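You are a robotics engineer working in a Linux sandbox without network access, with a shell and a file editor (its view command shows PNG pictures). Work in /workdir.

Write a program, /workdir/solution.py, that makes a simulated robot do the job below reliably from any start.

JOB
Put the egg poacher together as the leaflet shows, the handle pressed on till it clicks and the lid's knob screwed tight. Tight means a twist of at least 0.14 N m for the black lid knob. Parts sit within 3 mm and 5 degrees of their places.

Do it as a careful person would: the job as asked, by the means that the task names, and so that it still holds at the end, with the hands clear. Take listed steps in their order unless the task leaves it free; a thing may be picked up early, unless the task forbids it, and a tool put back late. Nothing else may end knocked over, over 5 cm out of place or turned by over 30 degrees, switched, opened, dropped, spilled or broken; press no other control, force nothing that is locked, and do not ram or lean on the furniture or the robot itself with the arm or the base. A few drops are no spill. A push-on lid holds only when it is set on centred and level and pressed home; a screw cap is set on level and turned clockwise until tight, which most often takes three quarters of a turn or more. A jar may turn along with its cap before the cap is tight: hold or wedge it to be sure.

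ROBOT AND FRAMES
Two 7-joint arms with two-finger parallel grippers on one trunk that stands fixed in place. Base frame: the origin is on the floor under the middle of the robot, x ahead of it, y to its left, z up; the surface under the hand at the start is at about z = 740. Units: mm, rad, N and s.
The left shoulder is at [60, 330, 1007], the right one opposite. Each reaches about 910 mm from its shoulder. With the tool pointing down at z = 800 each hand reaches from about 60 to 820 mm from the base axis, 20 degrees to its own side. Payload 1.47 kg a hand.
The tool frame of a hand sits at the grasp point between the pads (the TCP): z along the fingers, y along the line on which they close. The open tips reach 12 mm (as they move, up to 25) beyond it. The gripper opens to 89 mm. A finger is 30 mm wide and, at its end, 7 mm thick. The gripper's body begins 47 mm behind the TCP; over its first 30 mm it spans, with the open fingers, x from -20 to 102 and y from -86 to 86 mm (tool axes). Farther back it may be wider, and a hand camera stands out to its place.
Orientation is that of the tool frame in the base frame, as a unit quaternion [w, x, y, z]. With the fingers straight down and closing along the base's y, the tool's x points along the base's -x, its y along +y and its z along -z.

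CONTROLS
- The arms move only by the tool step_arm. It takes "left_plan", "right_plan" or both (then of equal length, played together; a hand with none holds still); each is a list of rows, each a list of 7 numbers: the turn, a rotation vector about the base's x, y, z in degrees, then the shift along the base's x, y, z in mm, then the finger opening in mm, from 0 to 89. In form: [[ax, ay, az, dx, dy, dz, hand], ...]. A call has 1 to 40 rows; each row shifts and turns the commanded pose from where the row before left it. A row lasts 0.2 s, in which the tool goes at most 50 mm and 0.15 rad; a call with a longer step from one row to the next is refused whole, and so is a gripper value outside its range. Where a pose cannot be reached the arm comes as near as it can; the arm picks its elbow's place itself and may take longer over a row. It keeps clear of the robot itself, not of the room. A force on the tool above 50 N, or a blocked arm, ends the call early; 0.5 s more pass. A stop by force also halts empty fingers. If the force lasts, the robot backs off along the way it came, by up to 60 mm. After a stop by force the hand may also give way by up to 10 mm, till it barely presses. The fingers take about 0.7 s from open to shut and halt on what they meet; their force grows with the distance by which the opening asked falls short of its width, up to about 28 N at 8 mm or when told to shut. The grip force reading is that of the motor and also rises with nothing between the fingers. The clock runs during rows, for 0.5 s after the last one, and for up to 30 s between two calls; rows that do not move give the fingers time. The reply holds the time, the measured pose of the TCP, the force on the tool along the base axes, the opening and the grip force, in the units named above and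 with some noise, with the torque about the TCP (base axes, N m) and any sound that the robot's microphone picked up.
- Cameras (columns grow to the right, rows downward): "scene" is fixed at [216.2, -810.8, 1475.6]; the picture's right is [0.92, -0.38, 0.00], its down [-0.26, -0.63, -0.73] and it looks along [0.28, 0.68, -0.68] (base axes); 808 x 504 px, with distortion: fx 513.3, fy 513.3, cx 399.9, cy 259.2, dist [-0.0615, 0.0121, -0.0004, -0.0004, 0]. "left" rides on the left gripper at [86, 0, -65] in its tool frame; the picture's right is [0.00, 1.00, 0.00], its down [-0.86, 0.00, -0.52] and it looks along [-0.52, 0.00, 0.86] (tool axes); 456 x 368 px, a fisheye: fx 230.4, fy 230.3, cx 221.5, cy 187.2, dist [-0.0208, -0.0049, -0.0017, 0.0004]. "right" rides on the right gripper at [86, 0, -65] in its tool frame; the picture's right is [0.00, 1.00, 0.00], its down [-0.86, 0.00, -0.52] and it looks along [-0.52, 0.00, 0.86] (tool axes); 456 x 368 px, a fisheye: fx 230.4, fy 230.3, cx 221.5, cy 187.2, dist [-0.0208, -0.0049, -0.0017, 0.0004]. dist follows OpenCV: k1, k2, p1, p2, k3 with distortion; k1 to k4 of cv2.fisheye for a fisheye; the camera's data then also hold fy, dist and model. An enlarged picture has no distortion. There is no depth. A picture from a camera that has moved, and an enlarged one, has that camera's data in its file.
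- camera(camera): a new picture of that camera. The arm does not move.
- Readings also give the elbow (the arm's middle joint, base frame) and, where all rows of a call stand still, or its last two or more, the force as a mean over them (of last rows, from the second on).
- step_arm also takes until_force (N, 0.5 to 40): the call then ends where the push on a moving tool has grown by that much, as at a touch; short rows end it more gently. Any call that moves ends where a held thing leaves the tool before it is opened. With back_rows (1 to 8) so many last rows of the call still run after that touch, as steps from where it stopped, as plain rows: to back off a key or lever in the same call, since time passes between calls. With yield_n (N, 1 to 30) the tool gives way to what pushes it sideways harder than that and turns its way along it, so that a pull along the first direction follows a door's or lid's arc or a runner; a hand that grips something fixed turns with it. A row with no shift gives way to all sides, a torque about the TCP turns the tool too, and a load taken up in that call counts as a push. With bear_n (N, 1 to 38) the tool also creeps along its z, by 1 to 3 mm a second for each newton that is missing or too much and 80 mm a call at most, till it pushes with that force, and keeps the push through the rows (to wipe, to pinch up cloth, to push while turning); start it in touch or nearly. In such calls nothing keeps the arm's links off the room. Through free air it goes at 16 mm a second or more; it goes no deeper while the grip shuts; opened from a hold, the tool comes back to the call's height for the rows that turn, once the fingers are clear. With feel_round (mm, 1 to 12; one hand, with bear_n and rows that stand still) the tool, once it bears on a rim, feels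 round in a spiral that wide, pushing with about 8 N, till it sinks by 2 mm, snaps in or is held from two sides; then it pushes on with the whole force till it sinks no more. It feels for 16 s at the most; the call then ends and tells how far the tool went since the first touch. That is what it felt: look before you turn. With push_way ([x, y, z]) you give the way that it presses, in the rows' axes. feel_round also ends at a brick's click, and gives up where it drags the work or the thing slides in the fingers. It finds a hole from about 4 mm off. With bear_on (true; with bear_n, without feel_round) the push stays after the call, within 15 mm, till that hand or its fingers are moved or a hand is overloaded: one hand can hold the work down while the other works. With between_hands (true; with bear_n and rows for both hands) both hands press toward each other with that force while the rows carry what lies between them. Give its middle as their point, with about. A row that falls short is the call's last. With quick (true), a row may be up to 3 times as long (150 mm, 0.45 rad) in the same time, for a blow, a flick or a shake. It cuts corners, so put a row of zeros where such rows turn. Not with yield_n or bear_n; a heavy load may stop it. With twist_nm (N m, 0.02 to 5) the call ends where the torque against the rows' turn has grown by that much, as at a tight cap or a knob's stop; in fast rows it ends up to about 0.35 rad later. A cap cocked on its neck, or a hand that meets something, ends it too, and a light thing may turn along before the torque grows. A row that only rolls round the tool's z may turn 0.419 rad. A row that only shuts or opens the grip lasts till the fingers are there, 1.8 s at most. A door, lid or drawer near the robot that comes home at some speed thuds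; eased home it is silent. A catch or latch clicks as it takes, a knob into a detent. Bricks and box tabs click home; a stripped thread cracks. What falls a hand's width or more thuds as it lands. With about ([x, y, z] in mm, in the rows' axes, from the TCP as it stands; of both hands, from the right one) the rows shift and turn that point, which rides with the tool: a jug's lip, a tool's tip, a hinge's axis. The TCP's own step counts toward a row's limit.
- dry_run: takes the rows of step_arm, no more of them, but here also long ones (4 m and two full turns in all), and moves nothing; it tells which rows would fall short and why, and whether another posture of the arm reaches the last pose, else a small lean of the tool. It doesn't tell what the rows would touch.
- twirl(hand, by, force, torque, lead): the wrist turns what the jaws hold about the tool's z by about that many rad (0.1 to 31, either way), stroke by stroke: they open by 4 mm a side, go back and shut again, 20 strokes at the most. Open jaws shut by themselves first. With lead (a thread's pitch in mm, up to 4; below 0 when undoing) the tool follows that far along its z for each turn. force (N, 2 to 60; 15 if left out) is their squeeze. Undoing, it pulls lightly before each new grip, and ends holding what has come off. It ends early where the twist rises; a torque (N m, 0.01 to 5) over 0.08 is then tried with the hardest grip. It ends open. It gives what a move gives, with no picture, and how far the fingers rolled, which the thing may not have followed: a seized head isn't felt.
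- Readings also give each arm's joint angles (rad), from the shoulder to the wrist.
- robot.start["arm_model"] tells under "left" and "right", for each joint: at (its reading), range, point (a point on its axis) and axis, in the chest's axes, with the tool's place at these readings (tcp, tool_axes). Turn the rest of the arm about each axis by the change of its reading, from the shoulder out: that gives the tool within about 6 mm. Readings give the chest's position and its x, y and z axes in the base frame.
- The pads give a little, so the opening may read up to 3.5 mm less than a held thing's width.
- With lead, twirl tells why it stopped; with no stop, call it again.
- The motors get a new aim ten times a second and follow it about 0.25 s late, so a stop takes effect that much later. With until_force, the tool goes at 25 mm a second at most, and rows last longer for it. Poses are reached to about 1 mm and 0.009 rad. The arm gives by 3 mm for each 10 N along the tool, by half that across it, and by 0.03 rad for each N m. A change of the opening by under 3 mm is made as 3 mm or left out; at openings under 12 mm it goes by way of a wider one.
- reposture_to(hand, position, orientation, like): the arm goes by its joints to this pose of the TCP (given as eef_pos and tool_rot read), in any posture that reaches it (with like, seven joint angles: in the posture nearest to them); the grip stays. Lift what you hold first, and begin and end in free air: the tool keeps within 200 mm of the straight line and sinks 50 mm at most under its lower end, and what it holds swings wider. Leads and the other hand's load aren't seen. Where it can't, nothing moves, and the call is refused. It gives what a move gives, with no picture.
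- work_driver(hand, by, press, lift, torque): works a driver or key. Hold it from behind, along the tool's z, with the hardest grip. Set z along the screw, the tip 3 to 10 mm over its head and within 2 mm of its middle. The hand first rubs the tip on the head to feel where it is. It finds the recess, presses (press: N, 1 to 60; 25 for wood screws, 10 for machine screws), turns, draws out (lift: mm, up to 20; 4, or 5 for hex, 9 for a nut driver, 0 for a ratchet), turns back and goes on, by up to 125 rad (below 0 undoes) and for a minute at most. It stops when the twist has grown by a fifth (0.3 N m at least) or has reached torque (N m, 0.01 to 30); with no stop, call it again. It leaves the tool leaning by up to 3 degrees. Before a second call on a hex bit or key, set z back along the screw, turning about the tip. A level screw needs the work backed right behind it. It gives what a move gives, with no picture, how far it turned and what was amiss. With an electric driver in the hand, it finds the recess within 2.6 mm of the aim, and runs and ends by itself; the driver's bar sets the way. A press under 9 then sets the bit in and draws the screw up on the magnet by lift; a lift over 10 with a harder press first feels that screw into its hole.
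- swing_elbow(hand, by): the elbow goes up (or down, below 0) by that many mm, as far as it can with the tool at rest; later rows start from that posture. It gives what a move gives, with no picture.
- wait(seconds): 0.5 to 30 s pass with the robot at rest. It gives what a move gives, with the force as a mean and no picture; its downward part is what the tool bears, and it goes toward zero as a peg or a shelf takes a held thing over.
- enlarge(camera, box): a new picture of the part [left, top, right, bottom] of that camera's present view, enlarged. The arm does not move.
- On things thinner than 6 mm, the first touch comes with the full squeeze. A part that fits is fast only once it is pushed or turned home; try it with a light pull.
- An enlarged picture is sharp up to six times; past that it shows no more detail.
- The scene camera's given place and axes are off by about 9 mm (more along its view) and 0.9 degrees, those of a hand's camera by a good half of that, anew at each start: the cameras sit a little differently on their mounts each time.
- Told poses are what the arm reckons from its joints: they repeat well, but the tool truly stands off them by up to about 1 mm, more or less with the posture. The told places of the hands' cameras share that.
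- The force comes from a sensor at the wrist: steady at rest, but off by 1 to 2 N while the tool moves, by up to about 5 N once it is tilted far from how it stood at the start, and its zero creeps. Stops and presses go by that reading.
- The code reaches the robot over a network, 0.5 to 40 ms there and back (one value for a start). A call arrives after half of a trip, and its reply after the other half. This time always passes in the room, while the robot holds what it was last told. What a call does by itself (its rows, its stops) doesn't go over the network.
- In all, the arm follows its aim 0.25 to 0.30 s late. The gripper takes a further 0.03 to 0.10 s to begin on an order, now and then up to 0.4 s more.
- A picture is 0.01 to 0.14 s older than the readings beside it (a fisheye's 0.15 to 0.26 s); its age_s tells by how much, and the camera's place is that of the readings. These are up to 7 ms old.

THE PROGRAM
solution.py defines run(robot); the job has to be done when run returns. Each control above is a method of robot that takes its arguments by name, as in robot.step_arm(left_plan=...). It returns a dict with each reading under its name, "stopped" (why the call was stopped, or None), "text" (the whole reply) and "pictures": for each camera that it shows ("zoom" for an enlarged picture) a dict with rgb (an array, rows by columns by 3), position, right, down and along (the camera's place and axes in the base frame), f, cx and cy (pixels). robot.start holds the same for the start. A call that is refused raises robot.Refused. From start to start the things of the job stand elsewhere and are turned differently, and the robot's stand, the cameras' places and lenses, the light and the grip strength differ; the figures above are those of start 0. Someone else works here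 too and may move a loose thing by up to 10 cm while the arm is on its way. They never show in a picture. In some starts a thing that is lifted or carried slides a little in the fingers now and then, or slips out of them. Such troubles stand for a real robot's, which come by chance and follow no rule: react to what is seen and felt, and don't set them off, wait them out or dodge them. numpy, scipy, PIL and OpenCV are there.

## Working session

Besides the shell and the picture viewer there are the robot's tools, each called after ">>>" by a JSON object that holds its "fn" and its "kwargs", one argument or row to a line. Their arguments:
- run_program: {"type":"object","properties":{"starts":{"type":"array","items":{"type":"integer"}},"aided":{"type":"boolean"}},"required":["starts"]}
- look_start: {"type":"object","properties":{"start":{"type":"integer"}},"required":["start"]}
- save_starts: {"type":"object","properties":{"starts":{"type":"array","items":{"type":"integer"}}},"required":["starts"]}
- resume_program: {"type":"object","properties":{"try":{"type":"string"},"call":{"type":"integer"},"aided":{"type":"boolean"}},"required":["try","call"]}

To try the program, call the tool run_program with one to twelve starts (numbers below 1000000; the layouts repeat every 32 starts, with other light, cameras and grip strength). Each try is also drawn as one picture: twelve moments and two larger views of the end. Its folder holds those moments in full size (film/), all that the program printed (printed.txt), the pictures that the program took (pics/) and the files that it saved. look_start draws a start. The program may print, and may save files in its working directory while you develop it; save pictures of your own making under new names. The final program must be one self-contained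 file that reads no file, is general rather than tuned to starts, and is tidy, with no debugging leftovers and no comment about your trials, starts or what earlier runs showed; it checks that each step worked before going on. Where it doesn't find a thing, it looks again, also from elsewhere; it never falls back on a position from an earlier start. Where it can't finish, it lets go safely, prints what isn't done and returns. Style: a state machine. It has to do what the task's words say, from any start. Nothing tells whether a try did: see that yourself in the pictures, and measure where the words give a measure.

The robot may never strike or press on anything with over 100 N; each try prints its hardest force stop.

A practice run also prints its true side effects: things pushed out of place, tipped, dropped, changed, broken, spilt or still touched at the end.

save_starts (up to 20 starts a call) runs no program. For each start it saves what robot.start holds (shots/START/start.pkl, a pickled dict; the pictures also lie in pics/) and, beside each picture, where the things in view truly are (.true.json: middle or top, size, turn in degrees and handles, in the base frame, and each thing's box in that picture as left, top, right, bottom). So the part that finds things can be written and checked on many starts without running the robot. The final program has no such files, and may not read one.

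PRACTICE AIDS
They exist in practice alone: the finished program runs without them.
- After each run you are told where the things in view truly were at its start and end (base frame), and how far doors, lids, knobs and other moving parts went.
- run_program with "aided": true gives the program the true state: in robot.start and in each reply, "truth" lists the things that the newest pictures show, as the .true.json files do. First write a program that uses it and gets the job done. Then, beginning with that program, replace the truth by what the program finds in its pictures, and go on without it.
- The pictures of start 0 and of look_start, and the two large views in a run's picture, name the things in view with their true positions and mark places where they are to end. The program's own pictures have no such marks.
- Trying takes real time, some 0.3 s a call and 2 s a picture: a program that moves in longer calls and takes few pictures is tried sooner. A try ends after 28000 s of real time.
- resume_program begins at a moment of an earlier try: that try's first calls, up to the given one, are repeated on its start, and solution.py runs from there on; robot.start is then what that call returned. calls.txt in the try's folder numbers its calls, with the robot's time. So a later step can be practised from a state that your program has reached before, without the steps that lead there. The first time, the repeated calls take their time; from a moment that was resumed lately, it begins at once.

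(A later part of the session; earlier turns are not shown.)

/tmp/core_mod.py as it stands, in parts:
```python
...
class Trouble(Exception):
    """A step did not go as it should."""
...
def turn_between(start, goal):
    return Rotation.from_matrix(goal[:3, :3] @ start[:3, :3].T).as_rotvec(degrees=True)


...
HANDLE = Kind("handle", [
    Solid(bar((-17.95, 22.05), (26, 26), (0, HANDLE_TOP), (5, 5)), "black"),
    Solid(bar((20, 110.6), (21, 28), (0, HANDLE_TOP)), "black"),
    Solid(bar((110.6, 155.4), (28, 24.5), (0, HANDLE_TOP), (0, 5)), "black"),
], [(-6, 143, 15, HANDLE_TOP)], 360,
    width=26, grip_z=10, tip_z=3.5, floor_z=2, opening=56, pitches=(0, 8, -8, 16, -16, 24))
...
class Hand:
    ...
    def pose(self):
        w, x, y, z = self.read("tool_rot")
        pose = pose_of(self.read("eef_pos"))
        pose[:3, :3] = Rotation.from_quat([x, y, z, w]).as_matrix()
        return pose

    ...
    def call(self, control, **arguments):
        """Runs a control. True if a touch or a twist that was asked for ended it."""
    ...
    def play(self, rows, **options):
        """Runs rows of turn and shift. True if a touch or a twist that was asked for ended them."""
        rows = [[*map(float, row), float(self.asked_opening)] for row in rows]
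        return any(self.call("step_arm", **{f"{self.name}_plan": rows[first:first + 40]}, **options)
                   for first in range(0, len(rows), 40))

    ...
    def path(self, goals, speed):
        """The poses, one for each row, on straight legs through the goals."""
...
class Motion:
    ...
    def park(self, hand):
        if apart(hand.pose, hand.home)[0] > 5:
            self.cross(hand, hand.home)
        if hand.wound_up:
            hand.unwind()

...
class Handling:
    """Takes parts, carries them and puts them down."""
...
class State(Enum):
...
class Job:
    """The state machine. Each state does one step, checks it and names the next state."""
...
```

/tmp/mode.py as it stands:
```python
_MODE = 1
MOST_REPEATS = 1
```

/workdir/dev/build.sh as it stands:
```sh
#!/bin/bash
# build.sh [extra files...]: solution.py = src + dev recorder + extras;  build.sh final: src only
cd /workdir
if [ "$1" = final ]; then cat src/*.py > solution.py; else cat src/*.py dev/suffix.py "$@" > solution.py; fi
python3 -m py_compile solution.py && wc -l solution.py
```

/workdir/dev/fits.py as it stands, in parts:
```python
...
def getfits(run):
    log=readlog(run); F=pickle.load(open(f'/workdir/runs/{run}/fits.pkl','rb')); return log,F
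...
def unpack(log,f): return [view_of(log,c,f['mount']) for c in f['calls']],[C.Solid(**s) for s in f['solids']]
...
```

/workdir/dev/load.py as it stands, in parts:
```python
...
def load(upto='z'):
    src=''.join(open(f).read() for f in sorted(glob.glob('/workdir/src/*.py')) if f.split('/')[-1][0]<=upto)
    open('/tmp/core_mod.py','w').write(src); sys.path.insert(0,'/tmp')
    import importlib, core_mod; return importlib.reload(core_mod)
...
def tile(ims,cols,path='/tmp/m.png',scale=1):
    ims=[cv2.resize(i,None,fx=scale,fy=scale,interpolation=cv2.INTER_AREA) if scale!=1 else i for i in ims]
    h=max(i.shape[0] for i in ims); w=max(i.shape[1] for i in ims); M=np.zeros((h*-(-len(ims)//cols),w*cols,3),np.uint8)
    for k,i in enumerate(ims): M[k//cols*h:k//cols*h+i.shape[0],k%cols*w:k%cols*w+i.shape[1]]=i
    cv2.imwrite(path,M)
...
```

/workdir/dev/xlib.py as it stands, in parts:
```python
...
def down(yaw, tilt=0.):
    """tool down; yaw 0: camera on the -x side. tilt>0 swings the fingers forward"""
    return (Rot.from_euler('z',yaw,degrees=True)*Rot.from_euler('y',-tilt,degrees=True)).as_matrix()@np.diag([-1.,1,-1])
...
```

```bash
kill -- -$(cat /tmp/bash_jobs.1000/16a5fefc07a6/pid); cd /workdir/dev; cat slips.py; python3 slips.py '0[0-3]*' | cut -c1-220
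```

```text
"""slips.py RUNGLOB: what happened at each slip"""
import pickle,glob,sys,numpy as np,os
np.set_printoptions(precision=0,suppress=True,linewidth=200)
for d in sorted(sum([glob.glob('/workdir/runs/'+g) for g in sys.argv[1:]],[])):
    if not os.path.exists(d+'/log.pkl') or 'left the tool' not in open(d+'/printed.txt').read(): continue
    log=pickle.load(open(d+'/log.pkl','rb'))
    for i,(n,k,r) in enumerate(log):
        if r.get('stopped') and 'left the tool' in r['stopped']:
            h='left' if '(left' in r['stopped'] else 'right'
            j=max(j for j in range(i) if log[j][0]=='step_arm' and h+'_plan' in log[j][1] and len(log[j][1][h+'_plan'])==1 and not any(log[j][1][h+'_plan'][0][:6]))
            prev=next(x[2] for x in log[i-1::-1] if 'time_s' in x[2] and h+'_eef_pos' in x[2])
            rows=np.array(k[h+'_plan']); row=int(r['stopped'].split('row ')[1].split()[0]) if 'row ' in r['stopped'] else len(rows)
            print(d.split('/')[-1],i,h,'t',r['time_s'],'since grip',round(r['time_s']-log[j][2]['time_s'],1),'grip at',np.array(log[j][2][h+'_eef_pos']),'w',log[j][2][h+'_opening'],'now',np.array(r[h+'_eef_pos']),'op',r[h+'_opening'],'row',row,'/',len(rows),rows[row-1][:6], r.get('heard'))
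            p=np.array(r[h+'_eef_pos'][:2]); w=log[j][2][h+'_opening']
            key='rack' if w<20 else 'cup' if w>60 else 'knob' if w>33 else None
            for x in log[i+1:i+40]:
                T=[t for t in x[2].get('truth') or [] if x[2].get('pictures') and (key in t['name'] and (key!='cup' or 'rack' not in t['name']) if key else 'handle' in t['name'] or 'glass' in t['name'])]
                T=[t for t in T if np.linalg.norm(t['centre'][:2]-p)<170]
                if T:
                    t=min(T,key=lambda t:np.linalg.norm(t['centre'][:2]-p)); print('     ->',t['name'],np.array(t['centre']),'tilt',t['tilt'],'off',np.array(t['centre'][:2])-p); break
018_start5 248 left t 457.6 since grip 1.0 grip at [601.  21. 810.] w 0.0 now [587.  29. 842.] op 0.0 row 3 / 16 [  0.   0.  -7. -22.  23.  11.] None
019_start2 59 right t 121.1 since grip 1.6 grip at [ 710. -541.  768.] w 26.0 now [ 710. -541.  831.] op 0.0 row 7 / 7 [0. 0. 0. 0. 0. 0.] None
     -> clip-on pan handle [ 751. -490.  749.] tilt 0 off [41. 51.]
020_start11 70 right t 127.2 since grip 1.8 grip at [ 725. -368.  768.] w 26.1 now [ 725. -368.  831.] op 0.0 row 7 / 7 [0. 0. 0. 0. 0. 0.] None
     -> clip-on pan handle [ 775. -417.  749.] tilt 0 off [ 50. -49.]
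020_start11 153 left t 280.2 since grip 1.4 grip at [ 499. -170.  770.] w 15.8 now [ 499. -170.  831.] op 0.0 row 5 / 7 [ 0.  0.  0.  0.  0. 12.] None
     -> cup rack [ 500. -171.  756.] tilt 0 off [ 1. -1.]
020_start11 195 left t 348.1 since grip 4.4 grip at [ 498. -170.  771.] w 15.8 now [608.  23. 856.] op 0.0 row 8 / 12 [ 0.  0.  5. 16. 29. -0.] None
     -> cup rack [539. -96. 790.] tilt 22 off [ -69. -119.]
020_start13 67 right t 117.4 since grip 1.9 grip at [ 783. -316.  769.] w 27.4 now [ 783. -316.  832.] op 0.0 row 7 / 7 [0. 0. 0. 0. 0. 0.] None
     -> clip-on pan handle [ 834. -285.  749.] tilt 0 off [51. 31.]
020_start2 70 right t 123.9 since grip 1.7 grip at [ 710. -540.  768.] w 26.0 now [ 710. -541.  831.] op 0.0 row 7 / 7 [0. 0. 0. 0. 0. 0.] None
     -> clip-on pan handle [ 751. -492.  749.] tilt 0 off [41. 49.]
020_start2 209 left t 362.9 since grip 3.5 grip at [575. 448. 778.] w 72.0 now [569. 384. 866.] op 0.0 row 4 / 12 [  0.  -0.  -7.  -3. -31.  -0.] None
     -> black poaching cup [540. 541. 753.] tilt 166 off [-29. 157.]
021_start43 123 left t 215.8 since grip 3.8 grip at [ 501. -169.  771.] w 16.0 now [564. -55. 857.] op 0.0 row 6 / 12 [ 0.  0.  6. 16. 28. -0.] None
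     -> cup rack [ 535. -117.  756.] tilt 0 off [-29. -62.]
022_start13 102 right t 174.5 since grip 1.4 grip at [ 843. -304.  771.] w 26.6 now [ 842. -304.  830.] op 20.0 row 5 / 7 [ 0.  0.  0.  0.  0. 12.] None
     -> clip-on pan handle [ 903. -262.  749.] tilt 0 off [61. 42.]
022_start2 276 right t 460.8 since grip 3.9 grip at [ 726. -357.  776.] w 37.5 now [ 678. -265.  907.] op 30.8 row 6 / 12 [  0.  -0.   1. -15.  28.  -0.] thud
     -> black lid knob [ 838. -300.  756.] tilt 68 off [160. -35.]
022_start65 115 right t 205.6 since grip 1.7 grip at [ 533. -331.  772.] w 15.9 now [ 532. -330.  834.] op 3.6 row 7 / 7 [0. 0. 0. 0. 0. 0.] None
     -> cup rack [ 533. -328.  756.] tilt 0 off [1. 2.]
024_start7 428 left t 724.3 since grip 1.5 grip at [792. 220. 778.] w 69.5 now [792. 220. 840.] op 65.5 row 6 / 7 [0. 0. 0. 0. 0. 0.] None
     -> black poaching cup [805. 230. 761.] tilt 0 off [13. 10.]
025_start5 143 right t 254.6 since grip 1.8 grip at [324. 276. 779.] w 72.0 now [324. 277. 840.] op 65.5 row 7 / 7 [0. 0. 0. 0. 0. 0.] None
     -> black poaching cup [283. 287. 761.] tilt 0 off [-41.  10.]
025_start7 257 right t 453.8 since grip 9.9 grip at [ 455. -328.  778.] w 72.0 now [ 578. -135.  806.] op 66.5 row 16 / 29 [ 0.  0.  0.  0.  0. -1.] None
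     -> black poaching cup [ 577. -134.  781.] tilt 0 off [-1.  1.]
025_start7 400 left t 694.9 since grip 1.9 grip at [792. 221. 778.] w 69.5 now [792. 221. 840.] op 65.5 row 7 / 7 [0. 0. 0. 0. 0. 0.] None
     -> black poaching cup [793. 184. 761.] tilt 0 off [  1. -37.]
025_start7 608 left t 1049.8 since grip 12.4 grip at [569.  27. 837.] w 25.5 now [402.  88. 807.] op 19.5 row 18 / 29 [ 0.  0.  0.  0.  0. -1.] None
     -> glass poacher lid [401.  88. 766.] tilt 0 off [-1. -0.]
027_start10 115 right t 219.2 since grip 1.3 grip at [ 527. -427.  772.] w 16.0 now [ 527. -427.  829.] op 10.5 row 5 / 7 [ 0.  0.  0.  0.  0. 12.] None
     -> cup rack [ 527. -426.  756.] tilt 0 off [-0.  1.]
029_start100 71 right t 126.6 since grip 1.6 grip at [ 495. -533.  769.] w 26.0 now [ 494. -533.  831.] op 20.0 row 7 / 7 [0. 0. 0. 0. 0. 0.] None
     -> clip-on pan handle [ 435. -506.  749.] tilt 0 off [-60.  27.]
029_start100 111 right t 196.6 since grip 1.6 grip at [ 500. -529.  768.] w 26.0 now [ 499. -530.  830.] op 20.5 row 6 / 7 [0. 0. 0. 0. 0. 0.] None
     -> clip-on pan handle [ 441. -508.  749.] tilt 0 off [-58.  22.]
029_start100 254 left t 447.0 since grip 3.6 grip at [636. 494. 778.] w 71.9 now [635. 377. 865.] op 65.1 row 5 / 12 [ -0.  -0.  -4.  -0. -33.  -0.] None
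     -> black poaching cup [556. 407. 753.] tilt 166 off [-79.  30.]
029_start96 72 right t 126.7 since grip 1.5 grip at [ 576. -546.  768.] w 26.1 now [ 576. -546.  831.] op 20.0 row 6 / 7 [0. 0. 0. 0. 0. 0.] None
     -> clip-on pan handle [ 520. -515.  749.] tilt 0 off [-56.  31.]
030_start104 251 left t 422.8 since grip 1.5 grip at [534. 214. 796.] w 25.6 now [534. 215. 853.] op 20.4 row 5 / 7 [ 0.  0.  0.  0.  0. 12.] None
     -> glass poacher lid [536. 215. 766.] tilt 0 off [2. 0.]
030_start105 69 right t 123.7 since grip 1.4 grip at [ 493. -497.  769.] w 25.9 now [ 492. -498.  824.] op 19.6 row 5 / 7 [ 0.  0. -0.  0.  0. 12.] None
     -> clip-on pan handle [ 559. -513.  749.] tilt 0 off [ 66. -15.]
030_start105 326 left t 558.1 since grip 1.5 grip at [598. 182. 799.] w 25.5 now [598. 182. 861.] op 19.6 row 6 / 7 [0. 0. 0. 0. 0. 0.] None
     -> glass poacher lid [597. 182. 766.] tilt 0 off [-1. -0.]
030_start105 392 right t 663.9 since grip 3.9 grip at [ 738. -441.  777.] w 37.4 now [ 721. -375.  908.] op 31.4 row 6 / 12 [-0. -0.  4. -8. 32. -0.] thud
     -> black lid knob [ 740. -440.  754.] tilt 0 off [ 19. -65.]
030_start108 239 left t 420.6 since grip 2.0 grip at [870. 411. 776.] w 71.9 now [870. 411. 837.] op 65.2 row 7 / 7 [0. 0. 0. 0. 0. 0.] None
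     -> black poaching cup [865. 435. 761.] tilt 0 off [-5. 24.]
```

```bash
cd /workdir; cat dev/x_drop.py; grep -h -A12 'TEST DROP handle' runs/02[3-6]*/notes.txt | grep -E 'TEST|tilted' | cut -c1-160
```

```text
# development only: lets parts fall on the way, to practise the recovery
_DROPS = {'rack': 0, 'cup': 2, 'lid': 1, 'knob': 2}; _SALT = 2; _RNG = None
_carry = Handling.carry
def _c(self, hand, goal, height):
    global _RNG
    if _RNG is None: _RNG = np.random.default_rng(int(REC.start['pictures']['scene']['rgb'].sum()) + _SALT)
    kind = hand.load.kind
    if _DROPS.get(kind.name) and _sys._getframe(1).f_code.co_name != 'set_down':
        _DROPS[kind.name] -= 1
        for other in self.motion.hands:
            if other is not hand: self.motion.park(other)
        if kind.name in ('cup', 'knob'):
            for _ in range(300):
                spot = hand.join([_RNG.uniform(430, 700), _RNG.uniform(150, 420) * hand.side, TABLE_Z + _RNG.uniform(110, 150), 0, 0, 0, _RNG.uniform(-120, 120)])
                tipped = spot @ pose_of(turn=(0, _RNG.uniform(45, 85), 0))
                trial = Part(kind, upright(*spot[:2, 3], TABLE_Z))
                if hand.strain(spot) < 1 and hand.strain(tipped) < 2 and self.motion.room(hand, tipped) > 40 and self.scene.from_walls(apply(tipped, [(0, 0, -400)]))[0] > 60 and trial.gap(self.scene.others(hand.load) + self.scene.assembly()) > 40: break
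            self.motion.travel(hand, spot); hand.move(tipped)
            REC.step_arm(**{hand.name + '_plan': [[0, 0, 0, 0, 0, 0, 89.]]}); hand.asked_opening = 89
            hand.follow([hand.pose @ pose_of((0, 0, -30))]); hand.move(shifted(spot, z=20))
        else:
            end = hand.within_reach(shifted(goal, z=max(height, 80 - goal[2, 3] + TABLE_Z)) @ inverse(hand.held))
            start = shifted(hand.pose, z=max(0, end[2, 3] - hand.pose[2, 3]))
            way = end[:3, 3] - start[:3, 3]; far = np.linalg.norm(way)
            hand.move(start)
            k = int(_RNG.uniform(0.2, 0.8) * far / 30); row = [0, 0, 0, *map(float, way / far * 30)]
            REC.step_arm(**{hand.name + '_plan': [row + [float(hand.asked_opening)]] * k + [row + [89.]] * 2}); hand.asked_opening = 89; hand.play([[0] * 6])
        raise Trouble(f'TEST DROP {kind.name} {_DROPS[kind.name]}')
    return _carry(self, hand, goal, height)
Handling.carry = _c
[80] !! HOOK_HANDLE: TEST DROP handle from 22
[107] tilted [('clip-on pan handle', [726.0, -196.0, 782.0], 30)]
[134] tilted [('clip-on pan handle', [726.0, -196.0, 782.0], 30)]
[80] !! HOOK_HANDLE: TEST DROP handle from 23
[107] tilted [('clip-on pan handle', [705.0, -197.0, 781.0], 90)]
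[133] tilted [('clip-on pan handle', [705.0, -197.0, 781.0], 90)]
[82] !! HOOK_HANDLE: TEST DROP handle from 29
[108] tilted [('clip-on pan handle', [378.0, -214.0, 781.0], 90)]
[135] tilted [('clip-on pan handle', [378.0, -214.0, 781.0], 90)]
[82] !! HOOK_HANDLE: TEST DROP handle from 28
[110] tilted [('clip-on pan handle', [744.0, -142.0, 749.0], 180)]
[80] !! HOOK_HANDLE: TEST DROP handle from 33
[106] tilted [('clip-on pan handle', [754.0, -151.0, 749.0], 180)]
[81] !! HOOK_HANDLE: TEST DROP handle from 18
[109] tilted [('clip-on pan handle', [770.0, -242.0, 781.0], 22)]
[137] tilted [('clip-on pan handle', [770.0, -242.0, 781.0], 22)]
```

```bash
cd /workdir; cat > dev/x_hdrop.py <<'EOF'

# development only: lets the handle fall on its way, to see how it lands
_LEFT = 4; _RNG = None
_carry = Handling.carry
def _c(self, hand, goal, height):
    global _RNG, _LEFT
    if _RNG is None: _RNG = np.random.default_rng(int(REC.start['pictures']['scene']['rgb'].sum()) + 5)
    if hand.load.kind is HANDLE and _LEFT:
        _LEFT -= 1
        rec = []
        mv = hand.move
        hand.move = lambda *goals, **k: rec.extend(hand.path(goals, 35))
        try: _carry(self, hand, goal, height)
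        finally: del hand.move
        k = int(_RNG.integers(3, max(4, min(9, len(rec) - 1))))
        poses = [hand.pose, *rec[:k + 2]]
        rows = [[*map(float, turn_between(a, b)), *map(float, b[:3, 3] - a[:3, 3]), float(hand.asked_opening) if i < k else 60.] for i, (a, b) in enumerate(zip(poses, poses[1:]))]
        hand.call('step_arm', **{hand.name + '_plan': rows}); hand.asked_opening = 60; hand.play([[0] * 6])
        raise Trouble(f'TEST DROP handle {_LEFT} row {k}/{len(rec)} at {hand.pose[:3, 3].round()}')
    return _carry(self, hand, goal, height)
Handling.carry = _c
Job.seat_rack = lambda self: State.DONE
EOF
dev/build.sh dev/x_hdrop.py
```

```text
2081 solution.py
```

>>> {"fn": "run_program", "kwargs": {
  "starts": [0,1,3,4,8,10],
  "aided": true
}}

```text
start 0: the program ran to its end; ended at 618 s after 357 calls; force stops 0; side effects: none; picture: runs/031_start0/film.png
truly, at the start (base frame, mm): steel poaching pan middle [614.0, -53.0, 772.0], turned -51.0 degrees; cup rack middle [564.0, -221.0, 756.0], turned -50.0 degrees; black poaching cup middle [714.0, 110.0, 761.0], turned -56.0 degrees; black poaching cup middle [718.0, 261.0, 761.0], turned 68.0 degrees; black poaching cup middle [643.0, 393.0, 761.0], turned 9.0 degrees; black poaching cup middle [462.0, 410.0, 761.0], turned -142.0 degrees; glass poacher lid middle [510.0, 212.0, 766.0], turned -93.0 degrees; black lid knob middle [640.0, -413.0, 754.0], turned 78.0 degrees; clip-on pan handle middle [517.0, -510.0, 749.0], turned 148.0 degrees
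truly, at the end (base frame, mm): steel poaching pan middle [614.0, -53.0, 772.0], turned -51.0 degrees; cup rack middle [564.0, -220.0, 756.0], turned -50.0 degrees; black poaching cup middle [714.0, 110.0, 761.0], turned -56.0 degrees; black poaching cup middle [718.0, 261.0, 761.0], turned 68.0 degrees; black poaching cup middle [643.0, 393.0, 761.0], turned 9.0 degrees; black poaching cup middle [462.0, 410.0, 761.0], turned -142.0 degrees; glass poacher lid middle [510.0, 212.0, 766.0], turned -93.0 degrees; black lid knob middle [639.0, -412.0, 754.0], turned 78.0 degrees; clip-on pan handle middle [647.0, -274.0, 752.0], turned -67.0 degrees
[72] HOOK_HANDLE: TEST DROP handle 3 row 6/23 at [ 598. -420.  839.]
[114] HOOK_HANDLE: TEST DROP handle 2 row 4/19 at [ 608. -376.  838.]
[154] HOOK_HANDLE: TEST DROP handle 1 row 3/32 at [ 480. -407.  830.]
[199] HOOK_HANDLE: TEST DROP handle 0 row 8/12 at [ 635. -185.  851.]
[227] HOOK_HANDLE: no handle is found
[252] HOOK_HANDLE: no handle is found
[278] HOOK_HANDLE: no handle is found
[303] HOOK_HANDLE: no handle is found
[331] HOOK_HANDLE: no handle is found
[356] HOOK_HANDLE: no handle is found
[357] Not done: the handle is not on its lug; the handle has not clicked; the rack is not in; 4 of the cups are not in; the lid is not on; the knob is not on; the knob is not tight
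[357] end; cpu 49

start 1: the program ran to its end; ended at 651 s after 381 calls; force stops 0; side effects: none; picture: runs/031_start1/film.png
truly, at the start (base frame, mm): steel poaching pan middle [596.0, -47.0, 772.0], turned -48.0 degrees; cup rack middle [533.0, -331.0, 756.0], turned 7.0 degrees; black poaching cup middle [714.0, 49.0, 761.0], turned -51.0 degrees; black poaching cup middle [738.0, 339.0, 761.0], turned 71.0 degrees; black poaching cup middle [641.0, 493.0, 761.0], turned -64.0 degrees; black poaching cup middle [474.0, 473.0, 761.0], turned 11.0 degrees; glass poacher lid middle [519.0, 232.0, 766.0], turned -104.0 degrees; black lid knob middle [720.0, -258.0, 754.0], turned -152.0 degrees; clip-on pan handle middle [645.0, -497.0, 749.0], turned -170.0 degrees
truly, at the end (base frame, mm): steel poaching pan middle [595.0, -47.0, 772.0], turned -47.0 degrees; cup rack middle [533.0, -331.0, 756.0], turned 7.0 degrees; black poaching cup middle [714.0, 49.0, 761.0], turned -51.0 degrees; black poaching cup middle [738.0, 339.0, 761.0], turned 71.0 degrees; black poaching cup middle [641.0, 493.0, 761.0], turned -64.0 degrees; black poaching cup middle [474.0, 473.0, 761.0], turned 11.0 degrees; glass poacher lid middle [519.0, 232.0, 766.0], turned -104.0 degrees; black lid knob middle [430.0, -60.0, 754.0], turned -121.0 degrees; clip-on pan handle middle [715.0, -174.0, 799.0], turned -47.0 degrees
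[91] HOOK_HANDLE: TEST DROP handle 3 row 8/18 at [ 666. -303.  844.]
[130] HOOK_HANDLE: the fingers did not get hold of the handle
[174] HOOK_HANDLE: TEST DROP handle 2 row 6/11 at [ 640. -217.  848.]
[215] HOOK_HANDLE: TEST DROP handle 1 row 3/6 at [ 630. -161.  854.]
[256] HOOK_HANDLE: TEST DROP handle 0 row 3/4 at [ 630. -160.  854.]
[381] Not done: the rack is not in; 4 of the cups are not in; the lid is not on; the knob is not on; the knob is not tight
[381] end; cpu 39

start 3: the program ran to its end; ended at 599 s after 351 calls; force stops 0; side effects: none; picture: runs/031_start3/film.png
truly, at the start (base frame, mm): steel poaching pan middle [580.0, -62.0, 772.0], turned -50.0 degrees; cup rack middle [448.0, -264.0, 756.0], turned -100.0 degrees; black poaching cup middle [653.0, 136.0, 761.0], turned -16.0 degrees; black poaching cup middle [635.0, 299.0, 761.0], turned -118.0 degrees; black poaching cup middle [698.0, 419.0, 761.0], turned -49.0 degrees; black poaching cup middle [512.0, 476.0, 761.0], turned -112.0 degrees; glass poacher lid middle [446.0, 274.0, 766.0], turned -4.0 degrees; black lid knob middle [745.0, -267.0, 754.0], turned 35.0 degrees; clip-on pan handle middle [524.0, -469.0, 749.0], turned -159.0 degrees
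truly, at the end (base frame, mm): steel poaching pan middle [581.0, -63.0, 772.0], turned -49.0 degrees; cup rack middle [448.0, -264.0, 756.0], turned -100.0 degrees; black poaching cup middle [653.0, 136.0, 761.0], turned -16.0 degrees; black poaching cup middle [635.0, 299.0, 761.0], turned -118.0 degrees; black poaching cup middle [698.0, 419.0, 761.0], turned -49.0 degrees; black poaching cup middle [512.0, 476.0, 761.0], turned -112.0 degrees; glass poacher lid middle [446.0, 274.0, 766.0], turned -4.0 degrees; black lid knob middle [399.0, -30.0, 754.0], turned 66.0 degrees; clip-on pan handle middle [697.0, -195.0, 799.0], turned -49.0 degrees
[93] HOOK_HANDLE: the fingers did not get hold of the handle
[134] HOOK_HANDLE: TEST DROP handle 3 row 8/17 at [ 600. -310.  844.]
[176] HOOK_HANDLE: TEST DROP handle 2 row 4/11 at [ 605. -252.  843.]
[219] HOOK_HANDLE: TEST DROP handle 1 row 3/8 at [ 606. -209.  846.]
[260] HOOK_HANDLE: TEST DROP handle 0 row 3/5 at [ 610. -175.  854.]
[351] Not done: the rack is not in; 4 of the cups are not in; the lid is not on; the knob is not on; the knob is not tight
[351] end; cpu 40

start 4: the program ran to its end; ended at 432 s after 258 calls; force stops 0; side effects: none; picture: runs/031_start4/film.png
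truly, at the start (base frame, mm): steel poaching pan middle [596.0, -47.0, 772.0], turned -48.0 degrees; cup rack middle [669.0, -316.0, 756.0], turned -96.0 degrees; black poaching cup middle [737.0, -10.0, 761.0], turned -9.0 degrees; black poaching cup middle [680.0, 217.0, 761.0], turned 12.0 degrees; black poaching cup middle [637.0, 495.0, 761.0], turned 55.0 degrees; black poaching cup middle [518.0, 408.0, 761.0], turned -3.0 degrees; glass poacher lid middle [483.0, 233.0, 766.0], turned -98.0 degrees; black lid knob middle [792.0, -149.0, 754.0], turned 65.0 degrees; clip-on pan handle middle [433.0, -504.0, 749.0], turned 154.0 degrees
truly, at the end (base frame, mm): steel poaching pan middle [596.0, -47.0, 772.0], turned -48.0 degrees; cup rack middle [669.0, -316.0, 756.0], turned -96.0 degrees; black poaching cup middle [737.0, -10.0, 761.0], turned -9.0 degrees; black poaching cup middle [680.0, 217.0, 761.0], turned 12.0 degrees; black poaching cup middle [637.0, 495.0, 761.0], turned 55.0 degrees; black poaching cup middle [518.0, 408.0, 761.0], turned -3.0 degrees; glass poacher lid middle [483.0, 233.0, 766.0], turned -98.0 degrees; black lid knob middle [792.0, -149.0, 754.0], turned 65.0 degrees; clip-on pan handle middle [463.0, -458.0, 754.0], turned 162.0 degrees
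[74] HOOK_HANDLE: TEST DROP handle 3 row 5/23 at [ 533. -427.  837.]
[103] HOOK_HANDLE: the handle is not where it was expected
[132] HOOK_HANDLE: the handle is not where it was expected
[162] HOOK_HANDLE: the handle is not where it was expected
[193] HOOK_HANDLE: the handle is not where it was expected
[224] HOOK_HANDLE: the handle is not where it was expected
[254] HOOK_HANDLE: the handle is not where it was expected
[258] Not done: the handle is not on its lug; the handle has not clicked; the rack is not in; 4 of the cups are not in; the lid is not on; the knob is not on; the knob is not tight
[258] end; cpu 37

start 8: the program ran to its end; ended at 424 s after 245 calls; force stops 0; side effects: none; picture: runs/031_start8/film.png
truly, at the start (base frame, mm): steel poaching pan middle [594.0, -59.0, 772.0], turned -48.0 degrees; cup rack middle [574.0, -243.0, 756.0], turned -42.0 degrees; black poaching cup middle [728.0, 132.0, 761.0], turned -31.0 degrees; black poaching cup middle [703.0, 297.0, 761.0], turned -16.0 degrees; black poaching cup middle [818.0, 366.0, 761.0], turned -176.0 degrees; black poaching cup middle [466.0, 389.0, 761.0], turned 142.0 degrees; glass poacher lid middle [536.0, 215.0, 766.0], turned -88.0 degrees; black lid knob middle [852.0, -270.0, 754.0], turned -53.0 degrees; clip-on pan handle middle [574.0, -430.0, 749.0], turned -13.0 degrees
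truly, at the end (base frame, mm): steel poaching pan middle [594.0, -59.0, 772.0], turned -48.0 degrees; cup rack middle [574.0, -243.0, 756.0], turned -42.0 degrees; black poaching cup middle [728.0, 132.0, 761.0], turned -31.0 degrees; black poaching cup middle [703.0, 297.0, 761.0], turned -16.0 degrees; black poaching cup middle [818.0, 366.0, 761.0], turned -176.0 degrees; black poaching cup middle [466.0, 389.0, 761.0], turned 142.0 degrees; glass poacher lid middle [536.0, 215.0, 766.0], turned -88.0 degrees; black lid knob middle [852.0, -270.0, 754.0], turned -53.0 degrees; clip-on pan handle middle [603.0, -379.0, 754.0], turned 9.0 degrees
[73] HOOK_HANDLE: TEST DROP handle 3 row 3/10 at [ 568. -293.  842.]
[101] HOOK_HANDLE: the handle is not where it was expected
[130] HOOK_HANDLE: the handle is not where it was expected
[159] HOOK_HANDLE: the handle is not where it was expected
[186] HOOK_HANDLE: the handle is not where it was expected
[215] HOOK_HANDLE: the handle is not where it was expected
[243] HOOK_HANDLE: the handle is not where it was expected
[245] Not done: the handle is not on its lug; the handle has not clicked; the rack is not in; 4 of the cups are not in; the lid is not on; the knob is not on; the knob is not tight
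[245] end; cpu 36

start 10: the program ran to its end; ended at 415 s after 232 calls; force stops 0; side effects: none; picture: runs/031_start10/film.png
truly, at the start (base frame, mm): steel poaching pan middle [553.0, -156.0, 772.0], turned -157.0 degrees; cup rack middle [527.0, -425.0, 756.0], turned -2.0 degrees; black poaching cup middle [782.0, -128.0, 761.0], turned -98.0 degrees; black poaching cup middle [781.0, 174.0, 761.0], turned 157.0 degrees; black poaching cup middle [746.0, 363.0, 761.0], turned 31.0 degrees; black poaching cup middle [450.0, 367.0, 761.0], turned -5.0 degrees; glass poacher lid middle [559.0, 139.0, 766.0], turned -63.0 degrees; black lid knob middle [689.0, -384.0, 754.0], turned 48.0 degrees; clip-on pan handle middle [544.0, -620.0, 749.0], turned -10.0 degrees
truly, at the end (base frame, mm): steel poaching pan middle [553.0, -156.0, 772.0], turned -157.0 degrees; cup rack middle [527.0, -425.0, 756.0], turned -2.0 degrees; black poaching cup middle [782.0, -128.0, 761.0], turned -98.0 degrees; black poaching cup middle [781.0, 174.0, 761.0], turned 157.0 degrees; black poaching cup middle [746.0, 363.0, 761.0], turned 31.0 degrees; black poaching cup middle [450.0, 367.0, 761.0], turned -5.0 degrees; glass poacher lid middle [559.0, 139.0, 766.0], turned -63.0 degrees; black lid knob middle [689.0, -384.0, 754.0], turned 48.0 degrees; clip-on pan handle middle [523.0, -484.0, 752.0], turned 29.0 degrees
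[74] HOOK_HANDLE: TEST DROP handle 3 row 8/33 at [ 467. -494.  911.]
[101] HOOK_HANDLE: no handle is found
[126] HOOK_HANDLE: no handle is found
[151] HOOK_HANDLE: no handle is found
[178] HOOK_HANDLE: no handle is found
[204] HOOK_HANDLE: no handle is found
[231] HOOK_HANDLE: no handle is found
[232] Not done: the handle is not on its lug; the handle has not clicked; the rack is not in; 4 of the cups are not in; the lid is not on; the knob is not on; the knob is not tight
[232] end; cpu 36
```

```bash
cd /workdir; for n in 0 4 8 10; do grep -h "tilted \[(" runs/031_start$n/notes.txt | tail -1; done; for r in 031_start3 031_start1; do echo "--- $r"; grep -B6 -A8 'did not get hold' runs/$r/notes.txt | cut -c1-230; done
```

```text
[252] tilted [('clip-on pan handle', [463.0, -458.0, 754.0], 90)]
[241] tilted [('clip-on pan handle', [603.0, -379.0, 754.0], 90)]
[101] tilted [('clip-on pan handle', [544.0, -620.0, 806.0], 4)]
--- 031_start3
[77] put at 0.3
[80] == HOOK_HANDLE
[83]   fit#4 inspect handle q 0.96 n 250 moved [-1.9 -0.5  0. ] [0.  0.  1.4] err [0.7 1.1 0. ] yaw 0.4
[83] handle direct 0.3 right f180 p0 a0 s0 -> [ 649. -145.] yaw -50
[86]   fit#5 measure_pan pan q 0.96 n 217 moved [-1.5  0.4  0. ] [0.  0.  0.5] err [-0.5  0.6  0. ] yaw 0.5
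[90]   fit#6 confirm handle q 1.00 n 234 moved [-0.3  0.5  0. ] [ 0.   0.  -0.1] err [1.1 0.8 0. ] yaw 0.3
[93] !! HOOK_HANDLE: the fingers did not get hold of the handle
[93] == RECOVER
[94] == SURVEY
[118] tilted []
[118] map [[190, -680], [1040, 618]] leaflet (array([822.,  92.]), 2) [('pan', 565, -45), ('lid', 448, 275), ('rack', 448, -262), ('handle', 453, -558), ('cup', 700, 418), ('cup', 635, 298), ('cup', 512, 475), ('cup', 652, 135), (
[118] == HOOK_HANDLE
[120]   fit#7 inspect handle q 1.00 n 256 moved [-0.2  2.3  0. ] [ 0.   0.  -1.4] err [-0.1  0.4  0. ] yaw -0.4
[120] handle direct 0.5 right f180 p0 a0 s0 -> [ 650. -143.] yaw -49
[123]   fit#8 measure_pan pan q 0.92 n 219 moved [-1.3  0.6  0. ] [ 0.   0.  -0.7] err [-0.2  0.5  0. ] yaw 0.3
--- 031_start1
[118] map [[192, -680], [1038, 618]] leaflet (array([812., -38.]), 2) [('pan', 582, -30), ('lid', 520, 232), ('rack', 532, -330), ('handle', 617, -454), ('cup', 642, 492), ('cup', 478, 472), ('cup', 740, 340), ('cup', 715, 50), ('
[118] == HOOK_HANDLE
[120]   fit#8 inspect handle q 0.69 n 255 moved [1.1 3.3 0. ] [ 0.   0.  -1.9] err [-0.   0.1  0. ] yaw 0.1
[120] handle direct 0.2 right f0 p0 a0 s0 -> [ 669. -127.] yaw -48
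[123]   fit#9 measure_pan pan q 0.95 n 220 moved [-1.4 -1.4  0. ] [ 0.   0.  -0.4] err [ 0.  -0.4  0. ] yaw -0.4
[127]   fit#10 confirm handle q 1.00 n 189 moved [ 0.1 -0.6  0. ] [ 0.  0. -0.] err [-0.7  0.3  0. ] yaw 0.0
[130] !! HOOK_HANDLE: the fingers did not get hold of the handle
[130] == RECOVER
[131] == SURVEY
[157] tilted []
[157] map [[190, -680], [1042, 618]] leaflet (array([808., -40.]), 4) [('pan', 582, -30), ('lid', 520, 230), ('rack', 532, -330), ('handle', 615, -544), ('cup', 740, 338), ('cup', 478, 470), ('cup', 642, 490), ('cup', 715, 50), ('
[157] == HOOK_HANDLE
[159]   fit#11 inspect handle q 0.88 n 257 moved [-0.6  0.5  0. ] [0.  0.  0.3] err [-0.9  0.6  0. ] yaw -0.7
[159] handle direct 0.2 right f0 p0 a0 s0 -> [ 668. -128.] yaw -49
[162]   fit#12 measure_pan pan q 0.95 n 220 moved [-1.3 -1.7  0. ] [0.  0.  0.6] err [-0.1 -0.7  0. ] yaw -0.4
```

```bash
cd /workdir; cat dev/fits.py; for d in runs/026*; do echo $d; grep -E "tilted \[\(|inspect handle|confirm handle" $d/notes.txt | head -5 | cut -c1-150; done; for n in 4 8; do grep -E "inspect handle" runs/031_start$n/notes.txt | head -3 | cut -c1-150; done
```

```text
"""fits.py RUN:i,j,k [RUN:..] [-c cols] [-s scale] : overlays of recorded fits -> /tmp/m.png"""
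from load import *
import sys
C=load()
def getfits(run):
    log=readlog(run); F=pickle.load(open(f'/workdir/runs/{run}/fits.pkl','rb')); return log,F
def view_of(log,call,mount):
    from scipy.spatial.transform import Rotation
    name,k,r=log[call]; h=k['camera']; rd=next(x[2] for x in log[call::-1] if 'left_eef_pos' in x[2])
    cam=C.Camera(); cam.mount=mount; cam.calibrated=True
    H=C.Hand(None,h,rd); H.camera=cam; p=list(r['pictures'].values())[0]
    v=H.view(p); v.rgb=p['rgb']; v.call=call; v.hand=h; v.truth=r.get('truth'); return v
def unpack(log,f): return [view_of(log,c,f['mount']) for c in f['calls']],[C.Solid(**s) for s in f['solids']]
if __name__=='__main__':
    a=sys.argv[1:]; cols=4; scale=1; raw=False
    if '-c' in a: i=a.index('-c'); cols=int(a[i+1]); del a[i:i+2]
    if '-s' in a: i=a.index('-s'); scale=float(a[i+1]); del a[i:i+2]
    if '-r' in a: a.remove('-r'); raw=True
    ims=[]
    for spec in a:
        run,ids=spec.split(':'); log,F=getfits(run)
        for i in ids.split(','):
            f=F[int(i)]; vs,solids=unpack(log,f)
            ims+=[draw(C,v,[] if raw else [(solids,f['pose'])],label=f"{run[4:]} #{i} {f['who']} {f['q']:.2f}") for v in vs]
    tile(ims,cols,scale=scale)
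runs/026_start0
[58]   fit#0 inspect handle q 0.93 n 222 moved [-0.1 -0.4  0. ] [0.  0.  0.4] err [ 0.5 -0.2  0. ] yaw 0.4
[65]   fit#2 confirm handle q 0.98 n 234 moved [ 0.1 -0.2  0. ] [ 0.  0. -0.] err [0.5 0.1 0. ] yaw 0.4
[107] tilted [('clip-on pan handle', [726.0, -196.0, 782.0], 30)]
[134] tilted [('clip-on pan handle', [726.0, -196.0, 782.0], 30)]
runs/026_start1
[58]   fit#0 inspect handle q 0.94 n 249 moved [0.3 4.1 0. ] [ 0.   0.  -1.8] err [0.2 0.  0. ] yaw 0.2
[65]   fit#2 confirm handle q 1.00 n 235 moved [-0.4 -0.   0. ] [0. 0. 0.] err [0.6 0.1 0. ] yaw 0.2
[107] tilted [('clip-on pan handle', [705.0, -197.0, 781.0], 90)]
[133] tilted [('clip-on pan handle', [705.0, -197.0, 781.0], 90)]
[167] tilted [('clip-on pan handle', [705.0, -197.0, 781.0], 90)]
runs/026_start10
[58]   fit#0 inspect handle q 1.00 n 243 moved [ 1.7 -4.2  0. ] [0.  0.  1.4] err [-0.3 -0.3  0. ] yaw -0.6
[66]   fit#2 confirm handle q 0.90 n 237 moved [ 0.8 -0.3  0. ] [0. 0. 0.] err [ 0.4 -0.7  0. ] yaw -0.6
[108] tilted [('clip-on pan handle', [378.0, -214.0, 781.0], 90)]
[110]   fit#6 inspect handle q 0.43 n 253 moved [-1.5 14.2  0. ] [ 0.   0.  -5.1] err [  0.3   5.6 -32. ] yaw 5.9 tilt 90/0
[135] tilted [('clip-on pan handle', [378.0, -214.0, 781.0], 90)]
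runs/026_start4
[60]   fit#0 inspect handle q 0.96 n 230 moved [1.3 4.1 0. ] [ 0.   0.  -1.8] err [0.1 0.2 0. ] yaw 0.2
[67]   fit#2 confirm handle q 1.00 n 236 moved [0.9 0.2 0. ] [ 0.  0. -0.] err [-0.9  0.5  0. ] yaw 0.2
[110] tilted [('clip-on pan handle', [744.0, -142.0, 749.0], 180)]
[112]   fit#6 inspect handle q 0.74 n 258 moved [ 1.7 -1.6  0. ] [0.  0.  0.6] err [-0.7  0.3  0. ] yaw -0.4 tilt 180/0
[115]   fit#7 confirm handle q 0.86 n 233 moved [0.5 0.4 0. ] [ 0.   0.  -0.1] err [-0.1  0.3  0. ] yaw -0.5 tilt 180/0
runs/026_start8
[59]   fit#0 inspect handle q 0.90 n 241 moved [-0.8  0.4  0. ] [ 0.   0.  -0.6] err [ 0.2 -0.2  0. ] yaw 0.4
[66]   fit#2 confirm handle q 0.91 n 194 moved [ 0.1 -0.2  0. ] [ 0.  0. -0.] err [ 0.3 -0.4  0. ] yaw 0.3
[106] tilted [('clip-on pan handle', [754.0, -151.0, 749.0], 180)]
[108]   fit#6 inspect handle q 0.93 n 244 moved [ 0.4 -1.3  0. ] [0.  0.  0.5] err [0.6 0.3 0. ] yaw -0.5 tilt 180/0
[111]   fit#7 confirm handle q 1.00 n 244 moved [-0.4 -0.3  0. ] [0. 0. 0.] err [0.2 0.4 0. ] yaw -0.5 tilt 180/0
runs/026_start9
[60]   fit#0 inspect handle q 1.00 n 254 moved [-0.2 -0.3  0. ] [ 0.   0.  -1.3] err [-1.6 -0.3  0. ] yaw -0.3
[67]   fit#2 confirm handle q 0.94 n 190 moved [ 0.8 -0.1  0. ] [ 0.  0. -0.] err [-0.9 -0.7  0. ] yaw -0.4
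[109] tilted [('clip-on pan handle', [770.0, -242.0, 781.0], 22)]
[137] tilted [('clip-on pan handle', [770.0, -242.0, 781.0], 22)]
[60]   fit#0 inspect handle q 0.96 n 224 moved [-0.9  3.2  0. ] [ 0.   0.  -1.7] err [-0.1  0.1  0. ] yaw 0.3
[103]   fit#4 inspect handle q 0.36 n 253 moved [1.5 0.1 0. ] [ 0.   0.  -2.8] err [-1.  4. -5.] yaw -0.8 tilt 90/0
[132]   fit#5 inspect handle q 0.39 n 255 moved [-1.1 -3.9  0. ] [ 0.   0.  -2.1] err [ 2.4  3.9 -5. ] yaw -0.1 tilt 90/0
[59]   fit#0 inspect handle q 0.92 n 238 moved [-0.7  0.5  0. ] [ 0.   0.  -0.8] err [ 0.2 -0.2  0. ] yaw 0.2
[101]   fit#4 inspect handle q 0.40 n 255 moved [-3.  -3.6  0. ] [0.  0.  0.9] err [-0.6 -1.5 -5. ] yaw -0.1 tilt 90/0
[130]   fit#5 inspect handle q 0.40 n 253 moved [ 0.1 -1.2  0. ] [0.  0.  0.9] err [-0.4 -1.1 -5. ] yaw -0.1 tilt 90/0
```

```bash
cd /workdir/dev; python3 - <<'EOF'
import sys; sys.argv=['x']
from fits import *
ims=[]
for run,ids in (('026_start4',(0,2,6,7)),('026_start8',(0,2,6,7)),('031_start4',(4,5)),('031_start8',(4,)),('026_start10',(6,))):
    log,F=getfits(run)
    for i in ids:
        v=unpack(log,F[i])[0][0]; im=(255*np.clip(v.rgb[...,::-1]/130,0,1)**.7).astype(np.uint8)
        im=cv2.resize(im,None,fx=440/max(im.shape),fy=440/max(im.shape)); ims.append(im[::-1,::-1])
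tile(ims,4)
EOF
```

```text
(no output)
```

View /tmp/m.png

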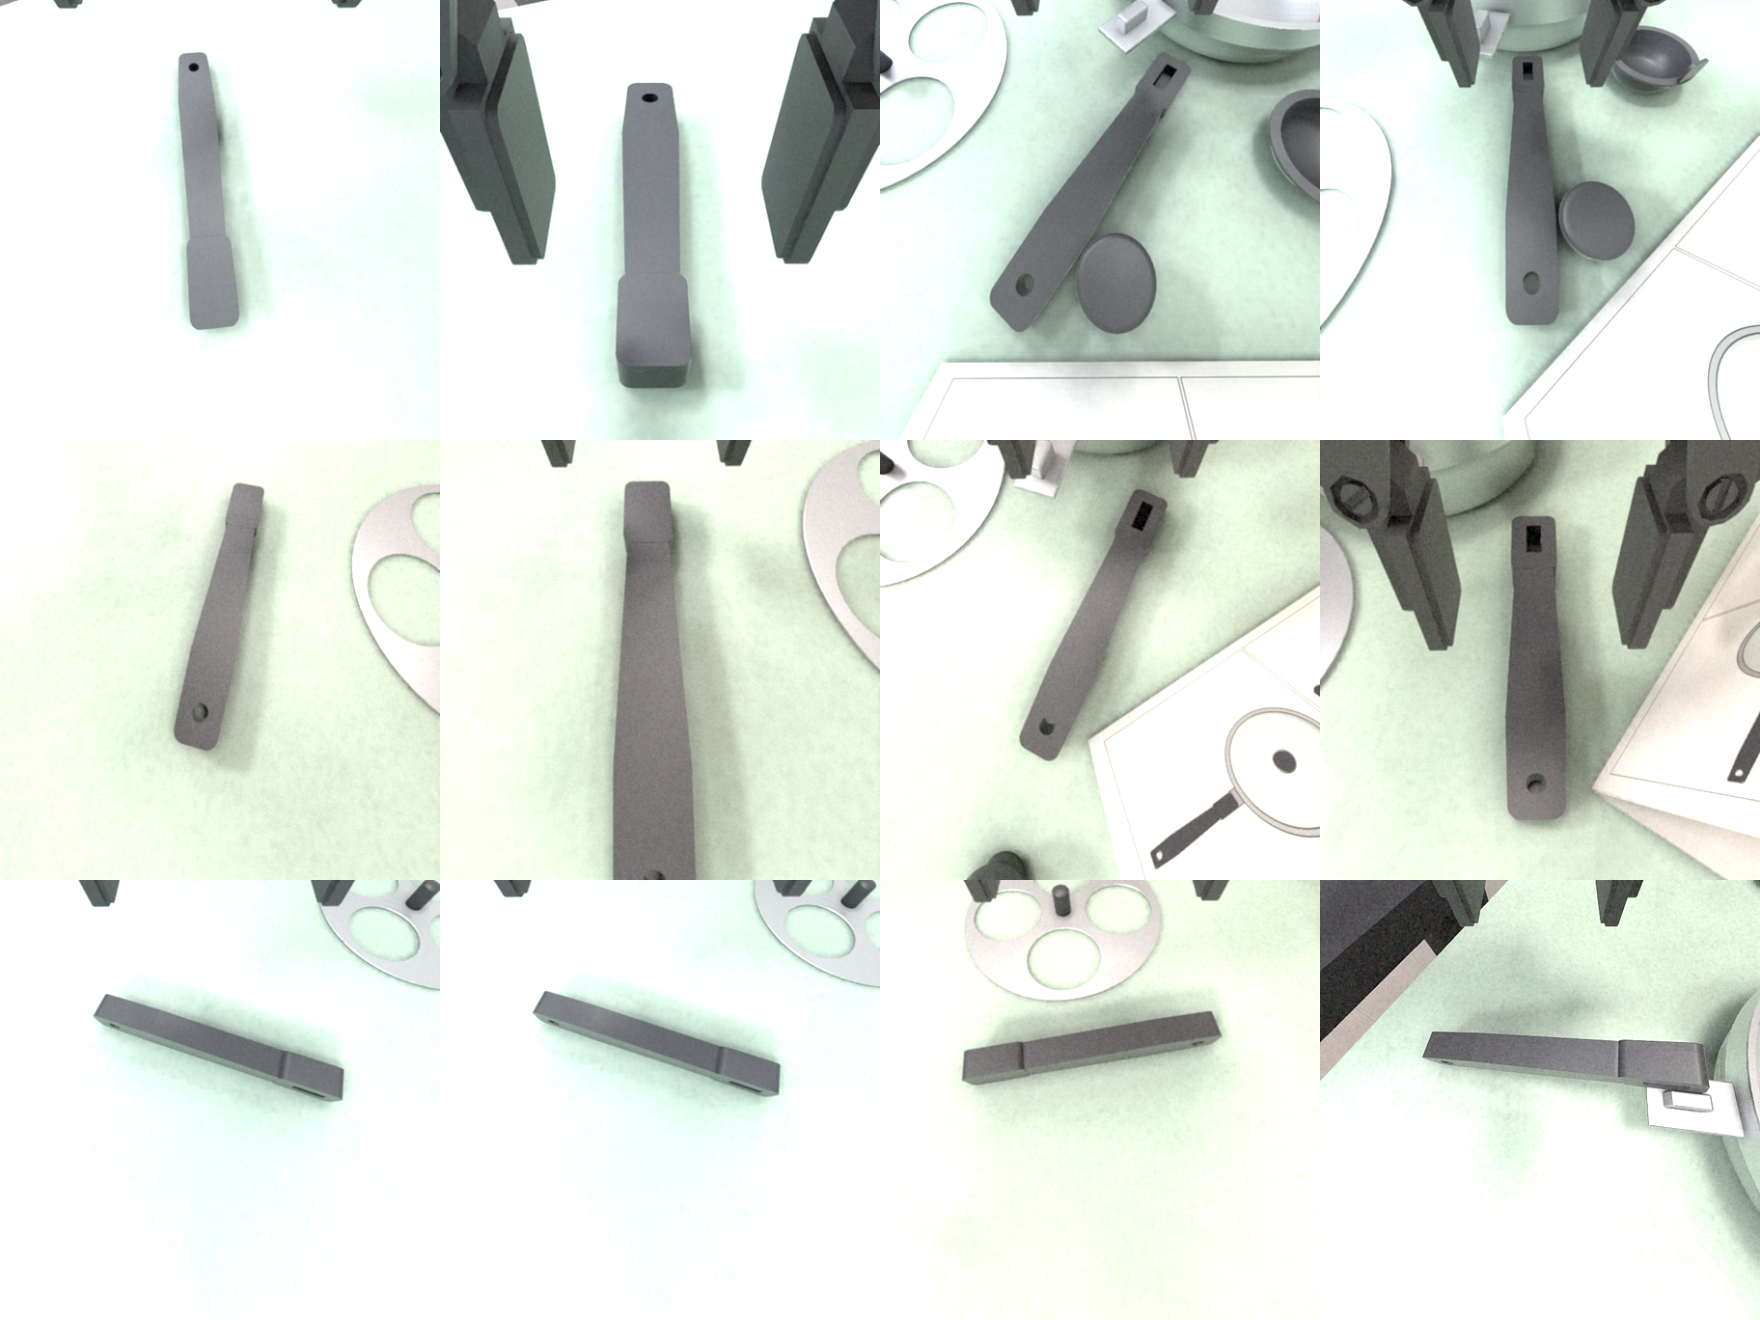

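```bash
cd /workdir
cat > dev/x_hdrop.py <<'EOF'

# development only: lets parts fall on their way, to see how they land
_RNG = None
_carry = Handling.carry
def _c(self, hand, goal, height):
    global _RNG
    if _RNG is None: _RNG = np.random.default_rng(int(REC.start['pictures']['scene']['rgb'].sum()) + _SALT)
    kind = hand.load.kind
    if _LEFT.get(kind.name) and not kind.tipping and _RNG.uniform() < (0.7 if kind.name == 'cup' else 1) and 'stand_up' not in [f.name for f in _tb.extract_stack()]:
        _LEFT[kind.name] -= 1
        for other in self.motion.hands:
            if other is not hand: self.motion.park(other)
        rec = []
        hand.move = lambda *goals, **k: rec.extend(hand.path(goals, 35))
        try: _carry(self, hand, goal, height)
        finally: del hand.move
        k = int(_RNG.integers(3, max(4, min(9, len(rec) - 1))))
        poses = [hand.pose, *rec[:k + 2]]; wide = float(min(89, kind.width + 34))
        rows = [[*map(float, turn_between(a, b)), *map(float, b[:3, 3] - a[:3, 3]), float(hand.asked_opening) if i < k else wide] for i, (a, b) in enumerate(zip(poses, poses[1:]))]
        hand.call('step_arm', **{hand.name + '_plan': rows}); hand.asked_opening = wide; hand.play([[0] * 6])
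        raise Trouble(f'TEST {kind.name} {_LEFT[kind.name]}')
    return _carry(self, hand, goal, height)
Handling.carry = _c
MOST_REPEATS = 2
EOF
echo "_SALT = 5; _LEFT = {'cup': 4, 'knob': 2, 'rack': 1, 'lid': 1}" > /tmp/mode.py; dev/build.sh dev/x_hdrop.py /tmp/mode.py
```

```text
2084 solution.py
```

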